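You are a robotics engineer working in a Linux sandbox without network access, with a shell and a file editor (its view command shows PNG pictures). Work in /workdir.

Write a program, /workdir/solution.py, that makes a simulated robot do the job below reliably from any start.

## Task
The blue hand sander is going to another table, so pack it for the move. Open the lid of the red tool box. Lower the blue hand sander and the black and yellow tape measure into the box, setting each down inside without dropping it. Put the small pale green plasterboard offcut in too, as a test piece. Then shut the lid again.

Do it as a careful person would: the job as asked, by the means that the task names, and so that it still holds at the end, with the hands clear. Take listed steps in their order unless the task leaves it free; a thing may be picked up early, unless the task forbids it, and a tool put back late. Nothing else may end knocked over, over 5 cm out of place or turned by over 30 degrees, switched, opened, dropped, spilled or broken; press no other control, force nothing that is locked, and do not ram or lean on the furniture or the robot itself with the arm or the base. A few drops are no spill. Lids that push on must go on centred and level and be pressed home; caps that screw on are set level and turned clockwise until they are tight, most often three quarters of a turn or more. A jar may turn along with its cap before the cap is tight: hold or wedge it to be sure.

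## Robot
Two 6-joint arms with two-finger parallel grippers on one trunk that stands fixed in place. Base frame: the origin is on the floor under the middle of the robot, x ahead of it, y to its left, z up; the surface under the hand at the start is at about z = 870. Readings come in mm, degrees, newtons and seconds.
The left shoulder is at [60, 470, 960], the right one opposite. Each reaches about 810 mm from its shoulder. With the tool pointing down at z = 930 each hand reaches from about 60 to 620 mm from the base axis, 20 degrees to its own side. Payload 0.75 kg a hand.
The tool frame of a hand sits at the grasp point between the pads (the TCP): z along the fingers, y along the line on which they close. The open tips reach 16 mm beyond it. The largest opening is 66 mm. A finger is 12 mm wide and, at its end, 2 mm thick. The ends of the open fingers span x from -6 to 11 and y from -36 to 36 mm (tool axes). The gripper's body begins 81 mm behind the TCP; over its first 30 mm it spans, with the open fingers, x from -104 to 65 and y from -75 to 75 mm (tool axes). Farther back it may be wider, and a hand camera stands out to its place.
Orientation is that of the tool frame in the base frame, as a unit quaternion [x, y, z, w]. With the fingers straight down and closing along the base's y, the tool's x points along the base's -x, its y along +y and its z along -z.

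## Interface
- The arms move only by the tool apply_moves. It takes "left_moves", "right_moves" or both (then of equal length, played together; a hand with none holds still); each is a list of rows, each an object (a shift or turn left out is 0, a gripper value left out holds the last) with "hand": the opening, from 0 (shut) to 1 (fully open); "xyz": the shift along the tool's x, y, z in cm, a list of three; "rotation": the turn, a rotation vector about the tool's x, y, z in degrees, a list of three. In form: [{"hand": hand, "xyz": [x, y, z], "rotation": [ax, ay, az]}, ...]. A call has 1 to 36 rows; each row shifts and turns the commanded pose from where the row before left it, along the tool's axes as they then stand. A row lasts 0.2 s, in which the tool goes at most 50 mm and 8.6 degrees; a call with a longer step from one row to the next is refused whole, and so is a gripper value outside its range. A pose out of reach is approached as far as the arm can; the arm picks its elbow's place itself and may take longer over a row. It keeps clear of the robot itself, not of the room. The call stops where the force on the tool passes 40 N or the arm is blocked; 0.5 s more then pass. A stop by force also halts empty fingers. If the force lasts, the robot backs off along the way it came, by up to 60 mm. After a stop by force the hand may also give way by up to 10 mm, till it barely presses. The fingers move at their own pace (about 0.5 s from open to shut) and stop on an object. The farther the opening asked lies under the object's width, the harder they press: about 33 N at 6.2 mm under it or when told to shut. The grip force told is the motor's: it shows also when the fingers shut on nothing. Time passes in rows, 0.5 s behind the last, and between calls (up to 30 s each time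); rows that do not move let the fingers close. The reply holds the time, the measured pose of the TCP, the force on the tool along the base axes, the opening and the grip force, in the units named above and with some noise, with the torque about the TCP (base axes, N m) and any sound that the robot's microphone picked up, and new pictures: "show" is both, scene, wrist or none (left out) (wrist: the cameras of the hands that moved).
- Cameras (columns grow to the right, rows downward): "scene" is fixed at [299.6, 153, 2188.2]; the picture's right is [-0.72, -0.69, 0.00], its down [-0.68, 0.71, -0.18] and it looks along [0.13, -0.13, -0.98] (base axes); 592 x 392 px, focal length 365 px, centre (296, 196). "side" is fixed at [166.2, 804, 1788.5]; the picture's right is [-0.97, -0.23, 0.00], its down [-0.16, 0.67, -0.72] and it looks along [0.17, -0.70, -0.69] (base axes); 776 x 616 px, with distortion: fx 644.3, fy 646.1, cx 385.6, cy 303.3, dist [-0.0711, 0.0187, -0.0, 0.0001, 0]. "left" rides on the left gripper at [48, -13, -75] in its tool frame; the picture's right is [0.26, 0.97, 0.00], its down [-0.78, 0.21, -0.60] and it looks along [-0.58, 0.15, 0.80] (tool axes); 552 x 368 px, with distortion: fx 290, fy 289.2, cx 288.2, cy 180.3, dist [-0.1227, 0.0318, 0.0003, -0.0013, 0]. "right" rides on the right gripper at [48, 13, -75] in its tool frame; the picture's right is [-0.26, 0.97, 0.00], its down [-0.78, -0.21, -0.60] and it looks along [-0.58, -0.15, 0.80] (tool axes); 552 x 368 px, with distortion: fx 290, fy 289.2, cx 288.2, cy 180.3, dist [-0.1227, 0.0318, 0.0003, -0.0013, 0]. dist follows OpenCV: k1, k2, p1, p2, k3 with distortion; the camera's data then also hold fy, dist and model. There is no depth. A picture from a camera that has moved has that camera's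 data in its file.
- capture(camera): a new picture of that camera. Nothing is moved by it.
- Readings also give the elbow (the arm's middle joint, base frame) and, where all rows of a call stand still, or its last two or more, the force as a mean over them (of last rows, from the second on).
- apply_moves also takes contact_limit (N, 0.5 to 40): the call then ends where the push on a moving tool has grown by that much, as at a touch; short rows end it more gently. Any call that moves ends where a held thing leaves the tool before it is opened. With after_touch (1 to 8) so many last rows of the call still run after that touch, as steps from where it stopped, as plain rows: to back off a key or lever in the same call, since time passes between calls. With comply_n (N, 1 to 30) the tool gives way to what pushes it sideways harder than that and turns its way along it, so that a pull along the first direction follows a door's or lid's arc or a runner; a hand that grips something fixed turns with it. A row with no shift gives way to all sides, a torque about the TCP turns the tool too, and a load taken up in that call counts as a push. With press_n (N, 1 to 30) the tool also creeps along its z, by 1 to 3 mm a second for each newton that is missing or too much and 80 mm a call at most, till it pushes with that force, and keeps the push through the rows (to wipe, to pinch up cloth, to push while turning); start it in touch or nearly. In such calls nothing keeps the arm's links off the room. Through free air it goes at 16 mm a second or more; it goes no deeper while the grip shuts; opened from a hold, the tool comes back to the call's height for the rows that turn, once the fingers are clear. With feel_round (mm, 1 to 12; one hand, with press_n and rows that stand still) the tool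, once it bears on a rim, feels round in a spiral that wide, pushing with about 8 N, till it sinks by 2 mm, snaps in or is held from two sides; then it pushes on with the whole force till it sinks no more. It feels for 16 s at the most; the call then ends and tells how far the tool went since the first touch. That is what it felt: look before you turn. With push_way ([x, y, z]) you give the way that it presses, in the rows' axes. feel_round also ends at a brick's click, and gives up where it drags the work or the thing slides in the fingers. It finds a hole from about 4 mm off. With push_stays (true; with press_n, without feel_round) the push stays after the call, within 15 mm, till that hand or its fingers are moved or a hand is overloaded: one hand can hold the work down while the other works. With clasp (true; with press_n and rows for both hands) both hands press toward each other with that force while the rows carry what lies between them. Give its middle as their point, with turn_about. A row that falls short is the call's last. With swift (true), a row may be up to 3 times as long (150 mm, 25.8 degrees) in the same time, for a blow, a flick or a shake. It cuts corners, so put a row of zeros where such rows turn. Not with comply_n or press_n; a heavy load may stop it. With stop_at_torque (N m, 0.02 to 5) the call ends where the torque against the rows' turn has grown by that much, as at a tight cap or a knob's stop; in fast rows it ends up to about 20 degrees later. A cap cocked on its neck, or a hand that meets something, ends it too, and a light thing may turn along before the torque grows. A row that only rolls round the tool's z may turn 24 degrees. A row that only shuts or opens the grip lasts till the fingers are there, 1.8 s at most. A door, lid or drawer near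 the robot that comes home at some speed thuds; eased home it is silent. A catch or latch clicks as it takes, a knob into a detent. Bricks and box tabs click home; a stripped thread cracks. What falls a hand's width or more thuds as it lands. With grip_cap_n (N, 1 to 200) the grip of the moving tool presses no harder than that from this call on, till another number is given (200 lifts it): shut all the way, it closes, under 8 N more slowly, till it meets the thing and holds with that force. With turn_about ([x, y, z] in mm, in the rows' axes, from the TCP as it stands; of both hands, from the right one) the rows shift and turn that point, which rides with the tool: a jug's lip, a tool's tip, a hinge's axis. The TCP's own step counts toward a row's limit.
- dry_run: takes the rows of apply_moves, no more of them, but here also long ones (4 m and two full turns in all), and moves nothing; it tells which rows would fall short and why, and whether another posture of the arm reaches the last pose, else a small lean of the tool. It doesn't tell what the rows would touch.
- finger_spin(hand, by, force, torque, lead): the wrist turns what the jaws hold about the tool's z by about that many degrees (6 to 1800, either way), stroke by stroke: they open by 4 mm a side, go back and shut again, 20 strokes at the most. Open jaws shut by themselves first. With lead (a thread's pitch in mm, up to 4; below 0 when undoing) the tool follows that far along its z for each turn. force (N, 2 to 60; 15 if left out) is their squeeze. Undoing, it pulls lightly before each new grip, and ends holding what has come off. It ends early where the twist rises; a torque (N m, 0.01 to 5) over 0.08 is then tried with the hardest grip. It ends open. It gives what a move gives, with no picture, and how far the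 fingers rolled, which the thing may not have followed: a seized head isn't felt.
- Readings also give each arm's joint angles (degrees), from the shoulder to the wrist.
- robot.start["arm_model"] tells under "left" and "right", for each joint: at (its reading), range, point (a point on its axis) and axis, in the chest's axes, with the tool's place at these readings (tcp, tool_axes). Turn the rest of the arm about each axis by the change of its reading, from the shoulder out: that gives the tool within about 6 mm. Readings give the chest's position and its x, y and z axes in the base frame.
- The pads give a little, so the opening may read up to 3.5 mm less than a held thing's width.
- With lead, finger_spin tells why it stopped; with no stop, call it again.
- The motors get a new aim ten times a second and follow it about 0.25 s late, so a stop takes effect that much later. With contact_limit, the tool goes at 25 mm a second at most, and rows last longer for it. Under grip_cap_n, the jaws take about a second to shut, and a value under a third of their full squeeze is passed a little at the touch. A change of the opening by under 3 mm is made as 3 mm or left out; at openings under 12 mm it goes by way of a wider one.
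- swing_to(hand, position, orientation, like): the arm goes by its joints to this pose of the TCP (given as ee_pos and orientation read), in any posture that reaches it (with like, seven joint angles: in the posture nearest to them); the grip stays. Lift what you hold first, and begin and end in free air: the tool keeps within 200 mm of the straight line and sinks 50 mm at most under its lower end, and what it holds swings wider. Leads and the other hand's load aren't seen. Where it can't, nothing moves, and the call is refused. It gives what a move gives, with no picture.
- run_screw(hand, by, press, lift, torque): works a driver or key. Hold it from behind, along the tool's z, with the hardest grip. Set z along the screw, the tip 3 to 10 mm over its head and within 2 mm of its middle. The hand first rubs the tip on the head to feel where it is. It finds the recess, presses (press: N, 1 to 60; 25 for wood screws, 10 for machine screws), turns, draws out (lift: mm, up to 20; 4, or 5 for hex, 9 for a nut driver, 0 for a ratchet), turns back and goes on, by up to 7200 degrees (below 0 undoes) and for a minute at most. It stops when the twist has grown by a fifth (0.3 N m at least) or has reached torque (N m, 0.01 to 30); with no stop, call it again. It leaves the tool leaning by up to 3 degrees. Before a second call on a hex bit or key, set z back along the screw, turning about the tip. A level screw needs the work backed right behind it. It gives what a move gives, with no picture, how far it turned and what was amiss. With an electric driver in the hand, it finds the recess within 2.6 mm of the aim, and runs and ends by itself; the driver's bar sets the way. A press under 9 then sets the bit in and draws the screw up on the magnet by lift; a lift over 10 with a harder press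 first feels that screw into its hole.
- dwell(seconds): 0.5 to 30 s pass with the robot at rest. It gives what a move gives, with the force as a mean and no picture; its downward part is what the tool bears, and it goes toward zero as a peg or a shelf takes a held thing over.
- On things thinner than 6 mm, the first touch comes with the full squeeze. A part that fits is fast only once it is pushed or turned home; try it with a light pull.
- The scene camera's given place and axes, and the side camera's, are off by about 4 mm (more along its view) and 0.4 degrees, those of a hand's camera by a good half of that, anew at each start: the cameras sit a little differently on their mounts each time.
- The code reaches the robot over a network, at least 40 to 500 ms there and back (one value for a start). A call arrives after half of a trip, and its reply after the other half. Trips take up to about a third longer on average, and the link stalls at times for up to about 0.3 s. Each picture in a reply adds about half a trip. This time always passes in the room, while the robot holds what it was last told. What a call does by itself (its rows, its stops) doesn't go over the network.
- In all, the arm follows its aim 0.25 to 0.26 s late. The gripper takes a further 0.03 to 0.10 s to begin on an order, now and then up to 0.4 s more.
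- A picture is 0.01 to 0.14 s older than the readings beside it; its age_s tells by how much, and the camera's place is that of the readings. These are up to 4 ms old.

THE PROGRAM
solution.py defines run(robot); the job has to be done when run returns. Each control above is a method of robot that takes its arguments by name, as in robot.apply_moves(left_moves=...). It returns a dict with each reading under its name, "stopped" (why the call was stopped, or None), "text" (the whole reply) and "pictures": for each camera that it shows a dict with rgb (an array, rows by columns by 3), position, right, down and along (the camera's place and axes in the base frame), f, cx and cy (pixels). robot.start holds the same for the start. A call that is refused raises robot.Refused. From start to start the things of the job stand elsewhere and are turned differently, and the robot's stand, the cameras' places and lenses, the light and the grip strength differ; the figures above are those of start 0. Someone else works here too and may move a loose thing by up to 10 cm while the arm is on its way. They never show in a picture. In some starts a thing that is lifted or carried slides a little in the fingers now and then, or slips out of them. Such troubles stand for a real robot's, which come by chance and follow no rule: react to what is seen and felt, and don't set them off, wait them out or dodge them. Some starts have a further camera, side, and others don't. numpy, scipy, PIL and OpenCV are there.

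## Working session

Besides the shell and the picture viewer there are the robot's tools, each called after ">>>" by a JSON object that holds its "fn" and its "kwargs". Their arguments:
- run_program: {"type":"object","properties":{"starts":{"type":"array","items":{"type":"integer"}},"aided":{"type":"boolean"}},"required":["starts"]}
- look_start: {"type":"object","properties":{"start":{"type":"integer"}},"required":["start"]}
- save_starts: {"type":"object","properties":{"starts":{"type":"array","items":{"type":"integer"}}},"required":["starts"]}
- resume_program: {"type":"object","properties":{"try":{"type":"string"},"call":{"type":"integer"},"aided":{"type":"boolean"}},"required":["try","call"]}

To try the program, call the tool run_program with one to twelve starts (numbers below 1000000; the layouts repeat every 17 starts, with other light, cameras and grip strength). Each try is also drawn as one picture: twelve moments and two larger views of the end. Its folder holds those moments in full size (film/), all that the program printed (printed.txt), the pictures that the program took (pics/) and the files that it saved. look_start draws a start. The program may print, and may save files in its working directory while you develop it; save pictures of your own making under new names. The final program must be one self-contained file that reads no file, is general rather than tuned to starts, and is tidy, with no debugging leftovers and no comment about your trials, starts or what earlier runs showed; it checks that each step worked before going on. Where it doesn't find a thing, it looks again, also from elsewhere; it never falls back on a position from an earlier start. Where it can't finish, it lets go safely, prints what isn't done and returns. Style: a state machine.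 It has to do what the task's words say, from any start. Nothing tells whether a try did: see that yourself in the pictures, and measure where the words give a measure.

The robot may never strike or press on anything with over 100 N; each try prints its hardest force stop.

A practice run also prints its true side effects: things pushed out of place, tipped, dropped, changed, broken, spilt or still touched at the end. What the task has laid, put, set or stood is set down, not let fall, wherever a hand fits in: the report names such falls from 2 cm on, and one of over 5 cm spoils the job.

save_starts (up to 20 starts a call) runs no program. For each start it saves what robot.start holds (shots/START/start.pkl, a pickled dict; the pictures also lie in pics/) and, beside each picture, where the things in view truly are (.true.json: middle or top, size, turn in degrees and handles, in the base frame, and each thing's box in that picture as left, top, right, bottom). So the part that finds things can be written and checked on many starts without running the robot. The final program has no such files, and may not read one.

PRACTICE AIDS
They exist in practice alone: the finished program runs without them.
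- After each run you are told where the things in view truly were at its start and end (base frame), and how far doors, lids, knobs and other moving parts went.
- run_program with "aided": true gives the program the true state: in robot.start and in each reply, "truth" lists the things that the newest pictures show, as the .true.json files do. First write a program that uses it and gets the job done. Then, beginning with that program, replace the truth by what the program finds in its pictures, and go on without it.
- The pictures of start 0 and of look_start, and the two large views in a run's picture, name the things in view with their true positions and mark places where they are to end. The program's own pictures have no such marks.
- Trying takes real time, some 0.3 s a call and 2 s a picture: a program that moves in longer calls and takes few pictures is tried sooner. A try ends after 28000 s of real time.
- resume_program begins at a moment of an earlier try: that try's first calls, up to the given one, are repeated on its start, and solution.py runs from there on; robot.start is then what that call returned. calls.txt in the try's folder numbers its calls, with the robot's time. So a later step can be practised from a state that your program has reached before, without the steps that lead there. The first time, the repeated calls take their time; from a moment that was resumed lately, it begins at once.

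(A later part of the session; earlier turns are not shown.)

```bash
cd /workdir && cat src/30_vision.py src/40_things.py
```

```text
# ---------------------------------------------------------------------------- vision

# Each colour measure is higher on the thing than around it, by about the given contrast.
COLOURS = {
    "red": (lambda r, g, b: (r - g - 0.7 * np.maximum(g - b, 0)) / (r + 15), 0.14),
    "dark red": (lambda r, g, b: -np.log(r + 15), 0.10),
    "brick": (lambda r, g, b: (r - g) / (r + 15), 0.07),
    "blue": (lambda r, g, b: (b - r) / (np.maximum(b, r) + 15), 0.25),
    "green": (lambda r, g, b: np.maximum(g - r - np.maximum(b - g, 0), -0.02 * g) / (g + 15), 0.06),
    "not brown": (lambda r, g, b: np.minimum(g - r, 0) / (r + 15), 0.08),
    "yellow": (lambda r, g, b: (g - b - np.maximum(r - 1.35 * g, 0)) / (r + 40), 0.20),
    "black": (lambda r, g, b: -np.log(b + 15), 0.30),
}


class View:
    """One picture with its camera, whose given pose is moved by the correction. doubt tells how
    far off the view may put a thing: along x, y and z, and turned about them."""

    def __init__(self, picture, correction, doubt):
        self.rgb = cv2.GaussianBlur(np.asarray(picture["rgb"], np.float32), (0, 0), 0.7)
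        self.position = position(correction @ shift(picture["position"]))
        self.axes = correction[:3, :3] @ np.column_stack([picture["right"], picture["down"], picture["along"]])
        self.doubt = doubt
        self.focal = np.array([picture["f"], picture.get("fy", picture["f"])], float)
        self.centre = np.array([picture["cx"], picture["cy"]], float)
        self.lens = np.array(picture.get("dist", np.zeros(5)), float)
        self.hidden = np.zeros(self.rgb.shape[:2], np.uint8)
        self.colours = {}

    def colour(self, name):
        if name not in self.colours:
            self.colours[name] = COLOURS[name][0](*cv2.split(self.rgb))
        return self.colours[name]

    def local(self, points):
        return (points - self.position) @ self.axes

    def pixels(self, local):
        x, y = (local[:, :2] / np.maximum(local[:, 2:], 1.0)).T
        k1, k2, p1, p2, k3 = self.lens
        rr = x * x + y * y
        scale = 1 + rr * (k1 + rr * (k2 + rr * k3))
        bent = np.column_stack([x * scale + 2 * p1 * x * y + p2 * (rr + 2 * x * x),
                                y * scale + p1 * (rr + 2 * y * y) + 2 * p2 * x * y])
        return self.centre + self.focal * bent

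    def reach(self, point, distance):
        """How many pixels a distance spans at a point."""
        return min(60, math.ceil(distance * self.focal[0] / length(point - self.position)))

    def on_level(self, pixels, z):
        """Where the rays through these pixels meet the level z."""
        camera = np.array([[self.focal[0], 0, self.centre[0]], [0, self.focal[1], self.centre[1]], [0, 0, 1]])
        flat = cv2.undistortPoints(np.array(pixels, float).reshape(-1, 1, 2), camera, self.lens)[:, 0]
        rays = np.column_stack([flat, np.ones(len(flat))]) @ self.axes.T
        return self.position + rays * ((z - self.position[2]) / np.minimum(rays[:, 2:], -1e-3))

    def shows(self, pixels):
        size = np.array(self.hidden.shape[::-1])
        column, row = np.clip(np.round(pixels), 0, size - 1).astype(int).T
        return np.all((pixels > 1) & (pixels < size - 2), axis=1) & (self.hidden[row, column] == 0)

    def outline(self, points, spacing):
        """Samples on the outline of a convex body, as rows of weights on its points, in two
        slightly offset sets whose difference runs clockwise round the body."""
        local = self.local(points)
        ahead = np.flatnonzero(local[:, 2] > 10 + 0.25 * np.hypot(local[:, 0], local[:, 1]))
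        if len(ahead) < 3:
            return np.zeros((2, 0, len(points)))
        flat = local[ahead, :2] / local[ahead, 2:] * self.focal
        hull = cv2.convexHull(flat.astype(np.float32), returnPoints=False)[:, 0]
        after = np.roll(hull, -1)
        lengths = length(flat[after] - flat[hull]) + 1e-6
        marks = np.arange(spacing / 2, lengths.sum(), spacing)
        edge = np.searchsorted(np.cumsum(lengths), marks)
        share = 1 - (np.cumsum(lengths)[edge] - marks) / lengths[edge]
        first, second = ahead[hull[edge]], ahead[after[edge]]
        share = share * local[first, 2] / (share * local[first, 2] + (1 - share) * local[second, 2])
        weights = np.zeros((2, len(marks), len(points)))
        for layer, t in zip(weights, (share, share + 1e-3)):
            layer[np.arange(len(marks)), first] += 1 - t
            layer[np.arange(len(marks)), second] += t
        return weights

    def hide(self, points, margin):
        samples = self.outline(points, 8)[0]
        if len(samples) > 2:
            polygon = np.round(self.pixels(self.local(samples @ points))).astype(np.int32)
            cv2.fillPoly(self.hidden, [polygon], 1)
            cv2.polylines(self.hidden, [polygon], True, 1, 2 * margin)

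    def edges(self, points, colour, reach, spacing):
        """Seeks, within reach pixels of a body's outline, where the colour drops off outward."""
        here, beside = self.outline(points, spacing)
        pixels = self.pixels(self.local(here @ points))
        along = self.pixels(self.local(beside @ points)) - pixels
        normals = np.column_stack([along[:, 1], -along[:, 0]]) / (np.hypot(*along.T)[:, None] + 1e-12)
        seen = self.shows(pixels)
        here, pixels, normals = here[seen], pixels[seen], normals[seen]
        if not len(here):
            return here, pixels, normals, np.zeros(0)
        width = max(2, reach // 4)
        steps = np.arange(-reach - width, reach + width + 1)
        track = pixels[:, None] + normals[:, None] * steps[:, None]
        profile = cv2.remap(self.colour(colour), track.astype(np.float32), None, cv2.INTER_LINEAR)
        blind = ~self.shows(track.reshape(-1, 2)).reshape(profile.shape)
        kernel = np.r_[np.ones(width), 0, -np.ones(width)][None] / width
        drop = cv2.filter2D(profile, -1, kernel)[:, width:-width] / COLOURS[colour][1]
        drop[cv2.dilate(blind.astype(np.uint8), np.ones((1, 2 * width + 1)))[:, width:-width] > 0] = 0
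        steps = steps[width:-width]
        best = np.argmax(drop * np.exp(-0.7 * (steps / reach) ** 2), axis=1)
        rows = np.arange(len(best))
        for _ in range(2):
            best = np.clip(best, 1, len(steps) - 2)
            best += np.argmax([drop[rows, best + k] for k in (-1, 0, 1)], axis=0) - 1
        best = np.clip(best, 1, len(steps) - 2)
        before, peak, after = (drop[rows, best + k] for k in (-1, 0, 1))
        offset = steps[best] + np.clip((after - before) / (2 * np.maximum(2 * peak - before - after, 1e-6)), -1, 1)
        return here, pixels + normals * offset[:, None], normals, np.clip(peak, 0, 1) ** 2

    def blobs(self, colour, threshold, z):
        """Patches of a colour, each as points on the level z, with its area there."""
        mask = (self.colour(colour) > threshold) & (self.hidden == 0)
        count, labels, stats, _ = cv2.connectedComponentsWithStats(mask.astype(np.uint8))
        for k in range(1, count):
            if stats[k, cv2.CC_STAT_AREA] >= 4:
                points = self.on_level(np.argwhere(labels == k)[:, ::-1], z)
                ray = np.median(points, axis=0) - self.position
                yield points, len(points) * length(ray) ** 3 / abs(ray[2]) / self.focal.prod()


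class Fit:
    """Adjusts the parameters of a model till its outlines lie on the edges in a view.

    model(x) gives a list of (points of a convex body, colour); guess and doubt are the mean and
    the spread of what is known beforehand. quality is the share of the outline that was matched.
    """

    def __init__(self, view, model, guess, doubt, reach, spacing=3.0):
        self.x = guess = np.array(guess, float)
        doubt = np.array(doubt, float)
        self.quality = self.matched = 0.0
        reaches = [3, 3]
        while reaches[0] < reach:
            reaches.insert(0, math.ceil(reaches[0] * 1.5))
        for reach in [reaches[0]] + reaches:
            found = [view.edges(points, colour, reach, spacing) for points, colour in model(self.x)]
            targets, normals, strength = (np.concatenate([f[k] for f in found]) for k in (1, 2, 3))
            if len(targets) < 8:
                self.quality = self.matched = 0.0
                return

            def misses(x):
                points = np.vstack([f[0] @ body for f, (body, _) in zip(found, model(x))])
                return np.sum((view.pixels(view.local(points)) - targets) * normals, axis=1)

            miss = misses(self.x)
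            slopes = np.column_stack([(misses(self.x + 0.01 * e) - miss) / 0.01 for e in np.eye(len(guess))])
            step = np.zeros(len(guess))
            for scale in np.array([1.0, 0.5, 0.3, 0.25]) * reach:
                weights = strength / (1 + ((miss + slopes @ step) / scale) ** 2) ** 2 / (0.4 * reach + 0.6) ** 2
                self.certainty = slopes.T @ (slopes * weights[:, None]) + np.diag(doubt ** -2)
                step = np.linalg.solve(self.certainty, (guess - self.x) / doubt ** 2 - slopes.T @ (weights * miss))
            self.x = self.x + step
            self.matched = float(np.sum(strength / (1 + ((miss + slopes @ step) / 1.5) ** 4)))
            self.quality = self.matched / len(targets)
            self.marks = targets, strength, miss + slopes @ step


# ---------------------------------------------------------------------------- the things

TABLE = 870.0
FIXED_CAMERA_DOUBT = (20, 20, 1, 0.2, 0.2, 15)
HAND_CAMERA_DOUBT = (15, 15, 6, 2.5, 2.5, 10)


def nudged(pose, x):
    return shift(x[:3]) @ turned(pose, spin(x[3:6]))


def on_table(point, yaw):
    return shift([point[0], point[1], TABLE]) @ spin(Z, yaw)


def in_work_area(point):
    return 200 < point[0] < 900 and abs(point[1]) < 750


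def long_heading(points):
    spread = np.cov(points[:, :2].T)
    return math.degrees(math.atan2(2 * spread[0, 1], spread[0, 0] - spread[1, 1])) / 2


class Thing:
    """A thing to pack. Its frame has the origin under its middle, x along it and z up.

    parts are its coloured convex bodies; it is sought as a patch of one colour, given as
    (colour, threshold, middle of the patch, least area, largest area), and may lie at any of the
    yaws to that patch. The fingers close along y, where it is width thick, in one of the grasps.
    """

    def __init__(self, name, blocks, parts, patch, yaws, width, grasps):
        self.name, self.parts, self.patch, self.yaws, self.width, self.grasps = name, parts, patch, yaws, width, grasps
        self.blocks = blocks
        self.low, self.high = np.min(blocks, axis=(0, 1)), np.max(blocks, axis=(0, 1))
        self.flat = self.high[2] < 20
        self.pose = None
        self.packed = False

    def corners(self):
        """Points all round its foot and along its top."""
        along = np.linspace(self.low[0], self.high[0], 2 + int(self.high[0] / 15))
        return np.vstack([grid(along, (self.low[1], 0, self.high[1]), (0,)), grid(along, (0,), (self.high[2],))])

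    def fit(self, view, seed, distance):
        """The fit that starts from a pose which may be off by the distance."""
        fit = Fit(view, lambda x: [(placed(points, nudged(seed, x)), colour) for points, colour in self.parts],
                  np.zeros(6), view.doubt, view.reach(position(seed), distance), view.reach(position(seed), 3) + 1)
        fit.pose = nudged(seed, fit.x)
        return fit

    def seeds(self, view):
        """Rough poses for each patch of the thing's colour."""
        colour, threshold, middle, least, most = self.patch
        return [on_table(points.mean(axis=0), long_heading(points) + yaw) @ shift([-middle[0], 0, 0])
                for points, area in view.blobs(colour, threshold, TABLE + middle[2])
                if least < area < most and in_work_area(points.mean(axis=0)) for yaw in self.yaws]


def grasps_at(point, beyond, rolls):
    """Tool poses from above, pitched and rolled about a point that lies this far beyond the TCP."""
    roll, pitch, flip = grid(rolls, range(-48, 49, 6), (0, 180)).T
    return shift(point) @ spin(X, roll) @ spin(Y, 180 + pitch) @ spin(Z, flip) @ shift(-beyond * Z)


def things_to_pack():
    handle = prism(ring(15) + (0, 68), 0, -85, 28.6)
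    plate = grid((-86, 85), (-40, 40), (0, 10))
    case = np.vstack([prism(np.vstack([ring(34, 0, 180, 11) + (0, 32), grid((-35, 35), (0, 20))]), 1, -14.5, 14.5),
                      prism(ring(26, count=13) + (0, 32), 1, -17, 17)])
    slab = grid((-35, 35), (-25, 25), (0, 12))
    return [
        Thing("hand sander", [((-86, -40, 0), (86, 40, 11)), ((-86, -15, 0), (58, 15, 83))],
              [(handle, "blue"), (plate, "brick")],
              ("blue", 0.2, (-28, 0, 70), 1000, 9000), (0, 180), 30, grasps_at((-10, 0, 68), -3, range(-30, 31, 10))),
        Thing("tape measure", [((-36, -17, 0), (36, 17, 45)), ((-26, -17, 0), (26, 17, 67))],
              [(case, "black")],
              ("yellow", 0.28, (0, 0, 45), 30, 4000), (0, 45, 90, 135), 33, grasps_at((0, 0, 36), 6, (0,))),
        Thing("plasterboard offcut", [((-35, -25, 0), (35, 25, 12))],
              [(slab[1::2], "green"), (slab, "not brown")],
              ("green", 0.04, (0, 0, 14), 1000, 6000), (0, 60, 120), 50, grasps_at((0, 0, 3), 13, (0,)))]


class Box:
    """The tool box. Its frame has the origin under its middle, x towards the hinge and z up.
    The lid's frame lies in the hinge and has the same axes while the lid is shut."""

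    HINGE = shift([107, 0, 124])
    RIM, FLOOR, OPEN = 123, 5, 105
    BODY = np.vstack([prism(rounded_rectangle((0, 0), (96.5, 193.5), 16), 2, 0),
                      prism(rounded_rectangle((0, 0), (105, 198), 16), 2, RIM)])
    LID = np.vstack([prism(rounded_rectangle((-107, 0), (104.5 - inset, 198.5 - inset), max(16 - inset, 1)), 2, z)
                     for inset, z in ((0, 0), (0, 39.5), (5, 51.5), (17, 56.5))])
    PATCHES = [grid((-171, -43), (99 * sign, 179 * sign), (56.5,)) for sign in (1, -1)]

    def __init__(self, pose, angle):
        self.pose, self.angle = pose, angle

    def lid(self, angle=None):
        return self.pose @ self.HINGE @ spin(Y, self.angle if angle is None else angle)

    def covers(self, point):
        return bool(np.all(np.abs(position(inverse(self.pose) @ shift(point))[:2]) < (100, 195)))

    def fit(self, view, distance, angle_doubt):
        """The fit that starts from this box, which may be off by the distance."""
        top_shows = position(inverse(self.lid()) @ shift(view.position))[2] > 90

        def moved(x):
            return Box(nudged(self.pose, x), self.angle + x[6])

        def model(x):
            box = moved(x)
            lid = box.lid()
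            return ([(placed(self.LID, lid), "red")]
                    + [(placed(patch, lid), "dark red") for patch in self.PATCHES if top_shows]
                    + ([(placed(self.BODY, box.pose), "black")] if self.angle > 60 else []))

        middle = position(self.pose @ shift(150 * Z))
        fit = Fit(view, model, np.zeros(7), view.doubt + (angle_doubt,), view.reach(middle, distance), 5)
        fit.box = moved(fit.x)
        return fit

    @classmethod
    def fits(cls, view, angles):
        """The fits that start from each large red patch, with the lid at each of the angles."""
        for angle in angles:
            middle = position(cls(np.eye(4), angle).lid() @ shift([-107, 0, 35]))
            for points, area in view.blobs("red", 0.36, TABLE + middle[2]):
                if area > 12000 and in_work_area(points.mean(axis=0)):
                    corners = cv2.boxPoints(cv2.minAreaRect(points[:, :2].astype(np.float32)))
                    side = max(np.diff(corners[:3], axis=0), key=length)
                    seed = on_table(corners.mean(axis=0), heading(side) % 180 - 90) @ shift([-middle[0], 0, 0])
                    yield cls(seed, angle).fit(view, 35, 4)
```

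```bash
cd /workdir && cat src/50_room.py src/60_arm.py
```

```text
# ---------------------------------------------------------------------------- planning

LOOK = shift([18, 0, -70])
SAFE_MARGIN, LEAST_MARGIN = 20.0, 5.0
ENTRY_HEIGHT, LIFT_HEIGHT, RELEASE_PLAY, DRAG_GAP = 160, 70, 18, 33
FINGER_BALLS = np.array([(2, 1, 11, 5), (2, 3, -2, 7), (-5, 7, -22, 9), (11, 7, -22, 9),
                         (-13, 11, -45, 11), (20, 11, -45, 11), (-13, 11, -68, 11), (20, 11, -68, 11)], float)
BODY_BALLS = np.vstack([grid((-12, 12), range(-62, 63, 31), (-94,), (13,)), grid((51,), (-13, 13), (-80,), (16,)),
                        [(40, 0, -102, 14), (-80, 0, -122, 29), (-48, 0, -135, 26)],
                        grid((0,), (0,), (-125, -165, -205), (38,))])


class Room:
    """What an arm has to keep clear of, as blocks given by a pose and two opposite corners."""

    def __init__(self, box, blocks):
        lid = box.lid()
        blocks = blocks + [(box.pose, (-112, -200, 0), (-94, 200, Box.RIM)),
                           (box.pose, (94, -200, 0), (110, 200, Box.RIM)),
                           (box.pose, (-106, -200, 0), (106, -190, Box.RIM)),
                           (box.pose, (-106, 190, 0), (106, 200, Box.RIM)),
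                           (lid, (-214, -199, 0), (0, 199, 57)),
                           (lid, (-120, -80, 57), (-94, 80, 87)),
                           (lid, (-222, -148, -25), (-208, 148, 20))]
        self.box = box
        self.blocks = [(inverse(pose), np.add(low, high) / 2, np.subtract(high, low) / 2) for pose, low, high in blocks]

    def distance(self, points):
        nearest = np.full(points.shape[:-1], np.inf)
        for into_block, middle, half in self.blocks:
            outside = np.abs(placed(points, into_block) - middle) - half
            nearest = np.minimum(nearest, length(np.maximum(outside, 0)) + np.minimum(outside.max(axis=-1), 0))
        return nearest

    def clearance(self, shoulder, tools, gap, load=None, floor=None):
        """For each tool pose, the least distance of hand, forearm and load (points in the tool
        frame) from the blocks. The body is to clear the table, or everything the given floor."""
        fingers = np.vstack([(FINGER_BALLS + (0, gap / 2, 0, 0)) * (1, sign, 1, 1) for sign in (1, -1)])
        balls = np.vstack([BODY_BALLS, fingers])
        wrist = wrist_of(tools)[..., None, :]
        elbow = position(elbow_of(shoulder, joints_of(shoulder, tools)))[..., None, :]
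        forearm = wrist + (elbow - wrist) * np.linspace(0.2, 1, 5)[:, None]
        points = [forearm, placed(balls[:, :3], tools)] + ([] if load is None else [placed(load, tools)])
        points = np.concatenate(points, axis=-2)
        radii = np.zeros(points.shape[-2])
        radii[:5 + len(balls)] = np.r_[[36] * 5, balls[:, 3]]
        height = points[..., 2] - radii
        height = height[..., :5 + len(BODY_BALLS)] - TABLE if floor is None else height - floor
        return np.minimum((self.distance(points) - radii).min(axis=-1), height.min(axis=-1))

    def margin(self, shoulder, tools, gap, load=None):
        """The clearance, or something far below zero where a pose is out of reach."""
        return self.clearance(shoulder, tools, gap, load) - 1000 * (slack(shoulder, tools) < 0)


def raised(shoulder, tool, heights):
    """The tool at each of the heights above its pose, leaned where the reach calls for it."""
    return np.stack([leaned(shoulder, shift(height * Z) @ tool) for height in heights])


def way_in(shoulder, tool):
    return raised(shoulder, tool, range(ENTRY_HEIGHT, 0, -20))


def way_out(shoulder, tool):
    return raised(shoulder, tool @ shift(-35 * Z), range(0, ENTRY_HEIGHT - 30, 20))


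def comfort(margin):
    """Rates a margin: each millimetre counts most while there are few, and none once it is ample."""
    return np.where(margin < LEAST_MARGIN, -np.inf, -(SAFE_MARGIN + 8 - np.clip(margin, 0, SAFE_MARGIN + 8)) ** 2 / 12)


def ease(shoulder, tools):
    """Rates postures: upright, well within reach, and with the wrist near its middle."""
    tilt = np.degrees(np.arccos(np.clip(-tools[..., 2, 2], -1, 1)))
    roll = joints_of(shoulder, tools)[..., 5]
    return 0.3 * np.minimum(slack(shoulder, tools), 20) - tilt ** 2 / 250 - np.abs(roll) / 60


def rate_grasps(shoulder, room, thing):
    tools = thing.pose @ thing.grasps
    way = np.stack([tools, tools @ shift(-35 * Z), tools @ LOOK, *raised(shoulder, tools, (35, LIFT_HEIGHT))])
    return comfort(room.margin(shoulder, way, OPEN_GAP).min(axis=0)) + ease(shoulder, tools)


def spots_in_box(room, thing, side):
    """Poses on the box's floor with their ratings; all but the last thing go towards a corner."""
    x, y, yaw = grid(range(-48, 49, 12), range(-144, 145, 12), range(0, 360, 15)).T
    spots = room.box.pose @ shift(np.column_stack([x, y, x * 0 + Box.FLOOR])) @ spin(Z, yaw)
    free = room.distance(placed(thing.corners(), spots)).min(axis=-1)
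    return spots, comfort(free + 6) + (0 if thing.flat else 0.2 * np.abs(y) + 0.12 * x)


def spots_on_table(room, thing, side):
    """Poses beside the box with their ratings, which grow with the space around them."""
    x, y, yaw = grid(range(380, 561, 30), range(280, 521, 30), range(0, 360, 30)).T
    spots = shift(np.column_stack([x, y * side, x * 0 + TABLE])) @ spin(Z, yaw)
    free = room.distance(placed(thing.corners(), spots)).min(axis=-1)
    gone = length(position(spots) - position(thing.pose))
    return spots, np.where((free > 40) & (gone > 40), 0.2 * np.minimum(free, 130), -np.inf)


def best_placing(shoulder, room, thing, grasps, grasp_ratings, spots, spot_ratings):
    """The best pair of a grasp and a spot to put the thing down on, or None."""
    ratings = spot_ratings[:, None] + grasp_ratings
    spot, grasp = np.nonzero(np.isfinite(ratings))
    tools = spots[spot] @ grasps[grasp]
    ratings = np.where(slack(shoulder, tools) >= 0, ratings[spot, grasp] + ease(shoulder, tools), -np.inf)
    best, best_rating = None, -np.inf
    for batch in np.array_split(np.argsort(-ratings), 1 + len(ratings) // 200):
        if not len(batch) or ratings[batch[0]] <= best_rating:
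            break
        margin = room.margin(shoulder, tools[batch], thing.width + RELEASE_PLAY)
        hopeful = ratings[batch] + comfort(margin) > best_rating
        batch, margin = batch[hopeful], margin[hopeful]
        if len(batch):
            load = placed(thing.corners(), inverse(grasps[grasp[batch]]))
            entering = room.margin(shoulder, way_in(shoulder, tools[batch]), thing.width, load)
            leaving = room.margin(shoulder, way_out(shoulder, tools[batch]), thing.width + RELEASE_PLAY)
            rating = ratings[batch] + comfort(np.vstack([margin, entering, leaving]).min(axis=0))
            if rating.max() > best_rating:
                choice, best_rating = batch[np.argmax(rating)], rating.max()
                best = grasps[grasp[choice]], spots[spot[choice]]
    return best


def best_drag(shoulder, room, thing):
    """Where to hook the fingertips behind a flat thing (in its frame) and how to pull, or None."""
    middle = position(thing.pose)
    way, tilt, far = grid(heading(shoulder - middle) + np.arange(-45, 46, 15), range(0, 51, 5), range(40, 141, 20)).T
    along = shift(middle) @ spin(Z, way)
    extent = np.abs((inverse(thing.pose) @ along)[:, :2, 0]) @ thing.high[:2]
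    behind = extent + 5 + thing.high[2] * np.tan(np.radians(tilt / 1.5 + 25))
    tools = along @ shift(3 * Z - behind[:, None] * X) @ spin(Y, 180 + tilt) @ spin(Z, 180) @ shift(-13 * Z)
    pulls = along[:, :3, 0] * far[:, None]
    slides = [shift(pulls * share) for share in np.linspace(0, 1, 5)]
    path = [slide @ tools for slide in slides] + [*raised(shoulder, tools, (40,)), look_pose(middle, tools)]
    margin = np.minimum(room.margin(shoulder, np.stack(path), DRAG_GAP).min(axis=0),
                        room.distance(placed(thing.corners(), np.stack(slides[2:]) @ thing.pose)).min(axis=(0, 2)))
    still_far = np.maximum(length((middle + pulls - shoulder)[:, :2]) - 530, 0)
    ratings = comfort(margin) + ease(shoulder, tools) - 0.3 * still_far - 0.02 * np.abs(far - 70)
    best = np.argmax(ratings)
    return (inverse(thing.pose) @ tools[best], pulls[best]) if np.isfinite(ratings[best]) else None


def look_pose(point, tool):
    """The tool, turned as it is, where its camera has a good view of a point."""
    return shift(point - position(tool)) @ tool @ shift(-15 * Z) @ LOOK


def overview(shoulder, point, distance):
    """The steepest pose within easy reach from which the hand's camera faces a point."""
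    seen_at = np.array([48, 0, -75]) + distance * unit([-0.47, 0, 0.88])
    tools = (shift(point) @ spin(Z, heading(point - shoulder)) @ spin(Y, 180 - np.arange(0, 60, 2))) @ shift(-seen_at)
    return tools[np.argmax(np.minimum(slack(shoulder, tools), 12))]


def free_way(shoulder, room, start, goal, gap, load):
    """Tool poses along the shortest way by the joints, over a few raised points, that keeps clear."""
    def detours(tool):
        here = position(tool)
        inward = unit((shoulder - here) * (1, 1, 0))
        points = [shift(pull * inward + max(height - here[2], 0) * Z) @ tool
                  for height, pull in itertools.product(TABLE + np.array([130, 210, 290, 370]), (0, 70, 140))]
        points = [leaned(shoulder, point) for point in points]
        return [[]] + [[joints_of(shoulder, point)] for point in points if slack(shoulder, point) >= 0]

    def effort(joints):
        return np.abs(np.diff(joints, axis=0) * (1.5, 1.5, 1, 0.7, 0.7, 0.6)).max(axis=1)

    ways = [np.array([joints_of(shoulder, start), *first, *second, joints_of(shoulder, goal)])
            for first, second in itertools.product(detours(start), detours(goal))]
    best, least_lack = None, 8.0
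    for joints in sorted(ways, key=lambda way: effort(way).sum() + 3 * len(way)):
        steps = [np.linspace(a, b, int(cost / 4) + 2)[1:] for a, b, cost in zip(joints, joints[1:], effort(joints))]
        tools = tool_of(shoulder, np.vstack([joints[:1], *steps]))
        clearance = room.clearance(shoulder, tools, gap, load, TABLE + 45)
        gone = np.r_[0, np.cumsum(length(np.diff(position(tools), axis=0)))]
        wanted = np.minimum(clearance[0] + 0.15 * gone, clearance[-1] + 0.15 * (gone[-1] - gone))
        lack = np.max(np.minimum(wanted - 3, SAFE_MARGIN + 10) - clearance)
        if lack < least_lack:
            best, least_lack = tools[1:], lack
        if lack <= 0:
            break
    return best


# ---------------------------------------------------------------------------- driving an arm

class Setback(Exception):
    """A step did not go as planned."""


class Arm:
    """One arm. Its readings are off by errors of the wrist joints and of the shoulder's place,
    which it learns from a look at the box; bias is what it adds to a goal so as to get there."""

    def __init__(self, robot, side):
        self.robot, self.side = robot, side
        self.sign = 1 if side == "left" else -1
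        self.shoulder, self.joint_errors = SHOULDERS[side], np.zeros(6)
        self.calibrated = False
        self.read(robot.start)
        self.forget_goal()
        self.home = self.goal

    def read(self, reply):
        self.reading = shift(reply[f"{self.side}_ee_pos"])
        self.reading[:3, :3] = Rotation.from_quat(reply[f"{self.side}_orientation"]).as_matrix()
        self.gap = reply[f"{self.side}_finger_gap"]
        self.report = reply.get("text", "")

    def forget_goal(self):
        self.command, self.goal, self.bias = self.reading, self.pose(), np.zeros(6)

    def pose(self):
        return tool_of(self.shoulder, joints_of(SHOULDERS[self.side], self.reading) + self.joint_errors)

    def lag(self):
        """How far the hand stays above what it was told."""
        return position(self.reading)[2] - position(self.command)[2]

    def calibrate(self, true_pose):
        """Takes the hand's true pose at the present reading."""
        self.shoulder = SHOULDERS[self.side] + wrist_of(true_pose) - wrist_of(self.reading)
        self.joint_errors = joints_of(self.shoulder, true_pose) - joints_of(SHOULDERS[self.side], self.reading)
        self.goal, self.calibrated = true_pose, True

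    def send(self, rows, **options):
        reply = self.robot.apply_moves(**{f"{self.side}_moves": rows}, **options)
        self.read(reply)
        if reply["stopped"] or "out of reach" in self.report:
            self.forget_goal()
            raise Setback(f"the {self.side} arm stopped short: {reply['stopped'] or 'out of reach'}")

    def move(self, *goals, step=20.0):
        """Goes straight from goal to goal, by at most step millimetres a row."""
        way = [self.goal]
        for goal in goals:
            way.extend(between(way[-1], goal, step, step / 4.5))
        aims = leaned(self.shoulder, nudged(np.array(way[1:]), self.bias), FULL_REACH)
        rows = []
        for command in tool_of(SHOULDERS[self.side], joints_of(self.shoulder, aims) - self.joint_errors):
            for part in between(self.command, command, 45, 8):
                change = inverse(self.command) @ part
                rows.append({"xyz": (position(change) / 10).tolist(), "rotation": rotation(change).tolist()})
                self.command = part
        self.goal = way[-1]
        for first in range(0, len(rows), 36):
            self.send(rows[first:first + 36])

    def settle(self, within=2.5, axes=(1, 1, 1)):
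        """Makes up for friction and sag till the hand is at its goal, along the given base axes."""
        for _ in range(4):
            pose = self.pose()
            error = np.r_[(position(self.goal) - position(pose)) * axes, rotation(self.goal @ inverse(pose))]
            if length(error[:3]) < within and length(error[3:]) < 2:
                return
            self.bias = np.clip(self.bias + 0.9 * error, [-25] * 3 + [-6] * 3, [25] * 3 + [6] * 3)
            self.move(self.goal)

    def land(self, goal, spare=14.0):
        """Comes down to a goal, and on in small steps till the hand or its load rests on something."""
        self.move(shift(spare * Z) @ goal, step=8)
        free = min(self.lag(), 4.0)
        self.settle(axes=(1, 1, 0))
        while self.lag() < free + 4.5:
            if position(self.pose())[2] < position(goal)[2] - 20 or position(self.goal)[2] < position(goal)[2] - 40:
                raise Setback(f"the {self.side} hand found nothing to rest on")
            self.move(shift(-3 * Z) @ self.goal)
        return position(self.pose())[2] - position(goal)[2]

    def grip(self, gap, force=200):
        self.send([{"hand": float(np.clip(gap / OPEN_GAP, 0, 1))}, {}], grip_cap_n=force)

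    def view(self):
        picture = self.robot.capture(camera=self.side)["pictures"][self.side]
        view = View(picture, self.pose() @ inverse(self.reading), HAND_CAMERA_DOUBT)
        for sign in (1, -1):
            view.hide(placed(finger(self.gap, sign, range(0, 80, 15)), self.pose()), 12)
        return view
```

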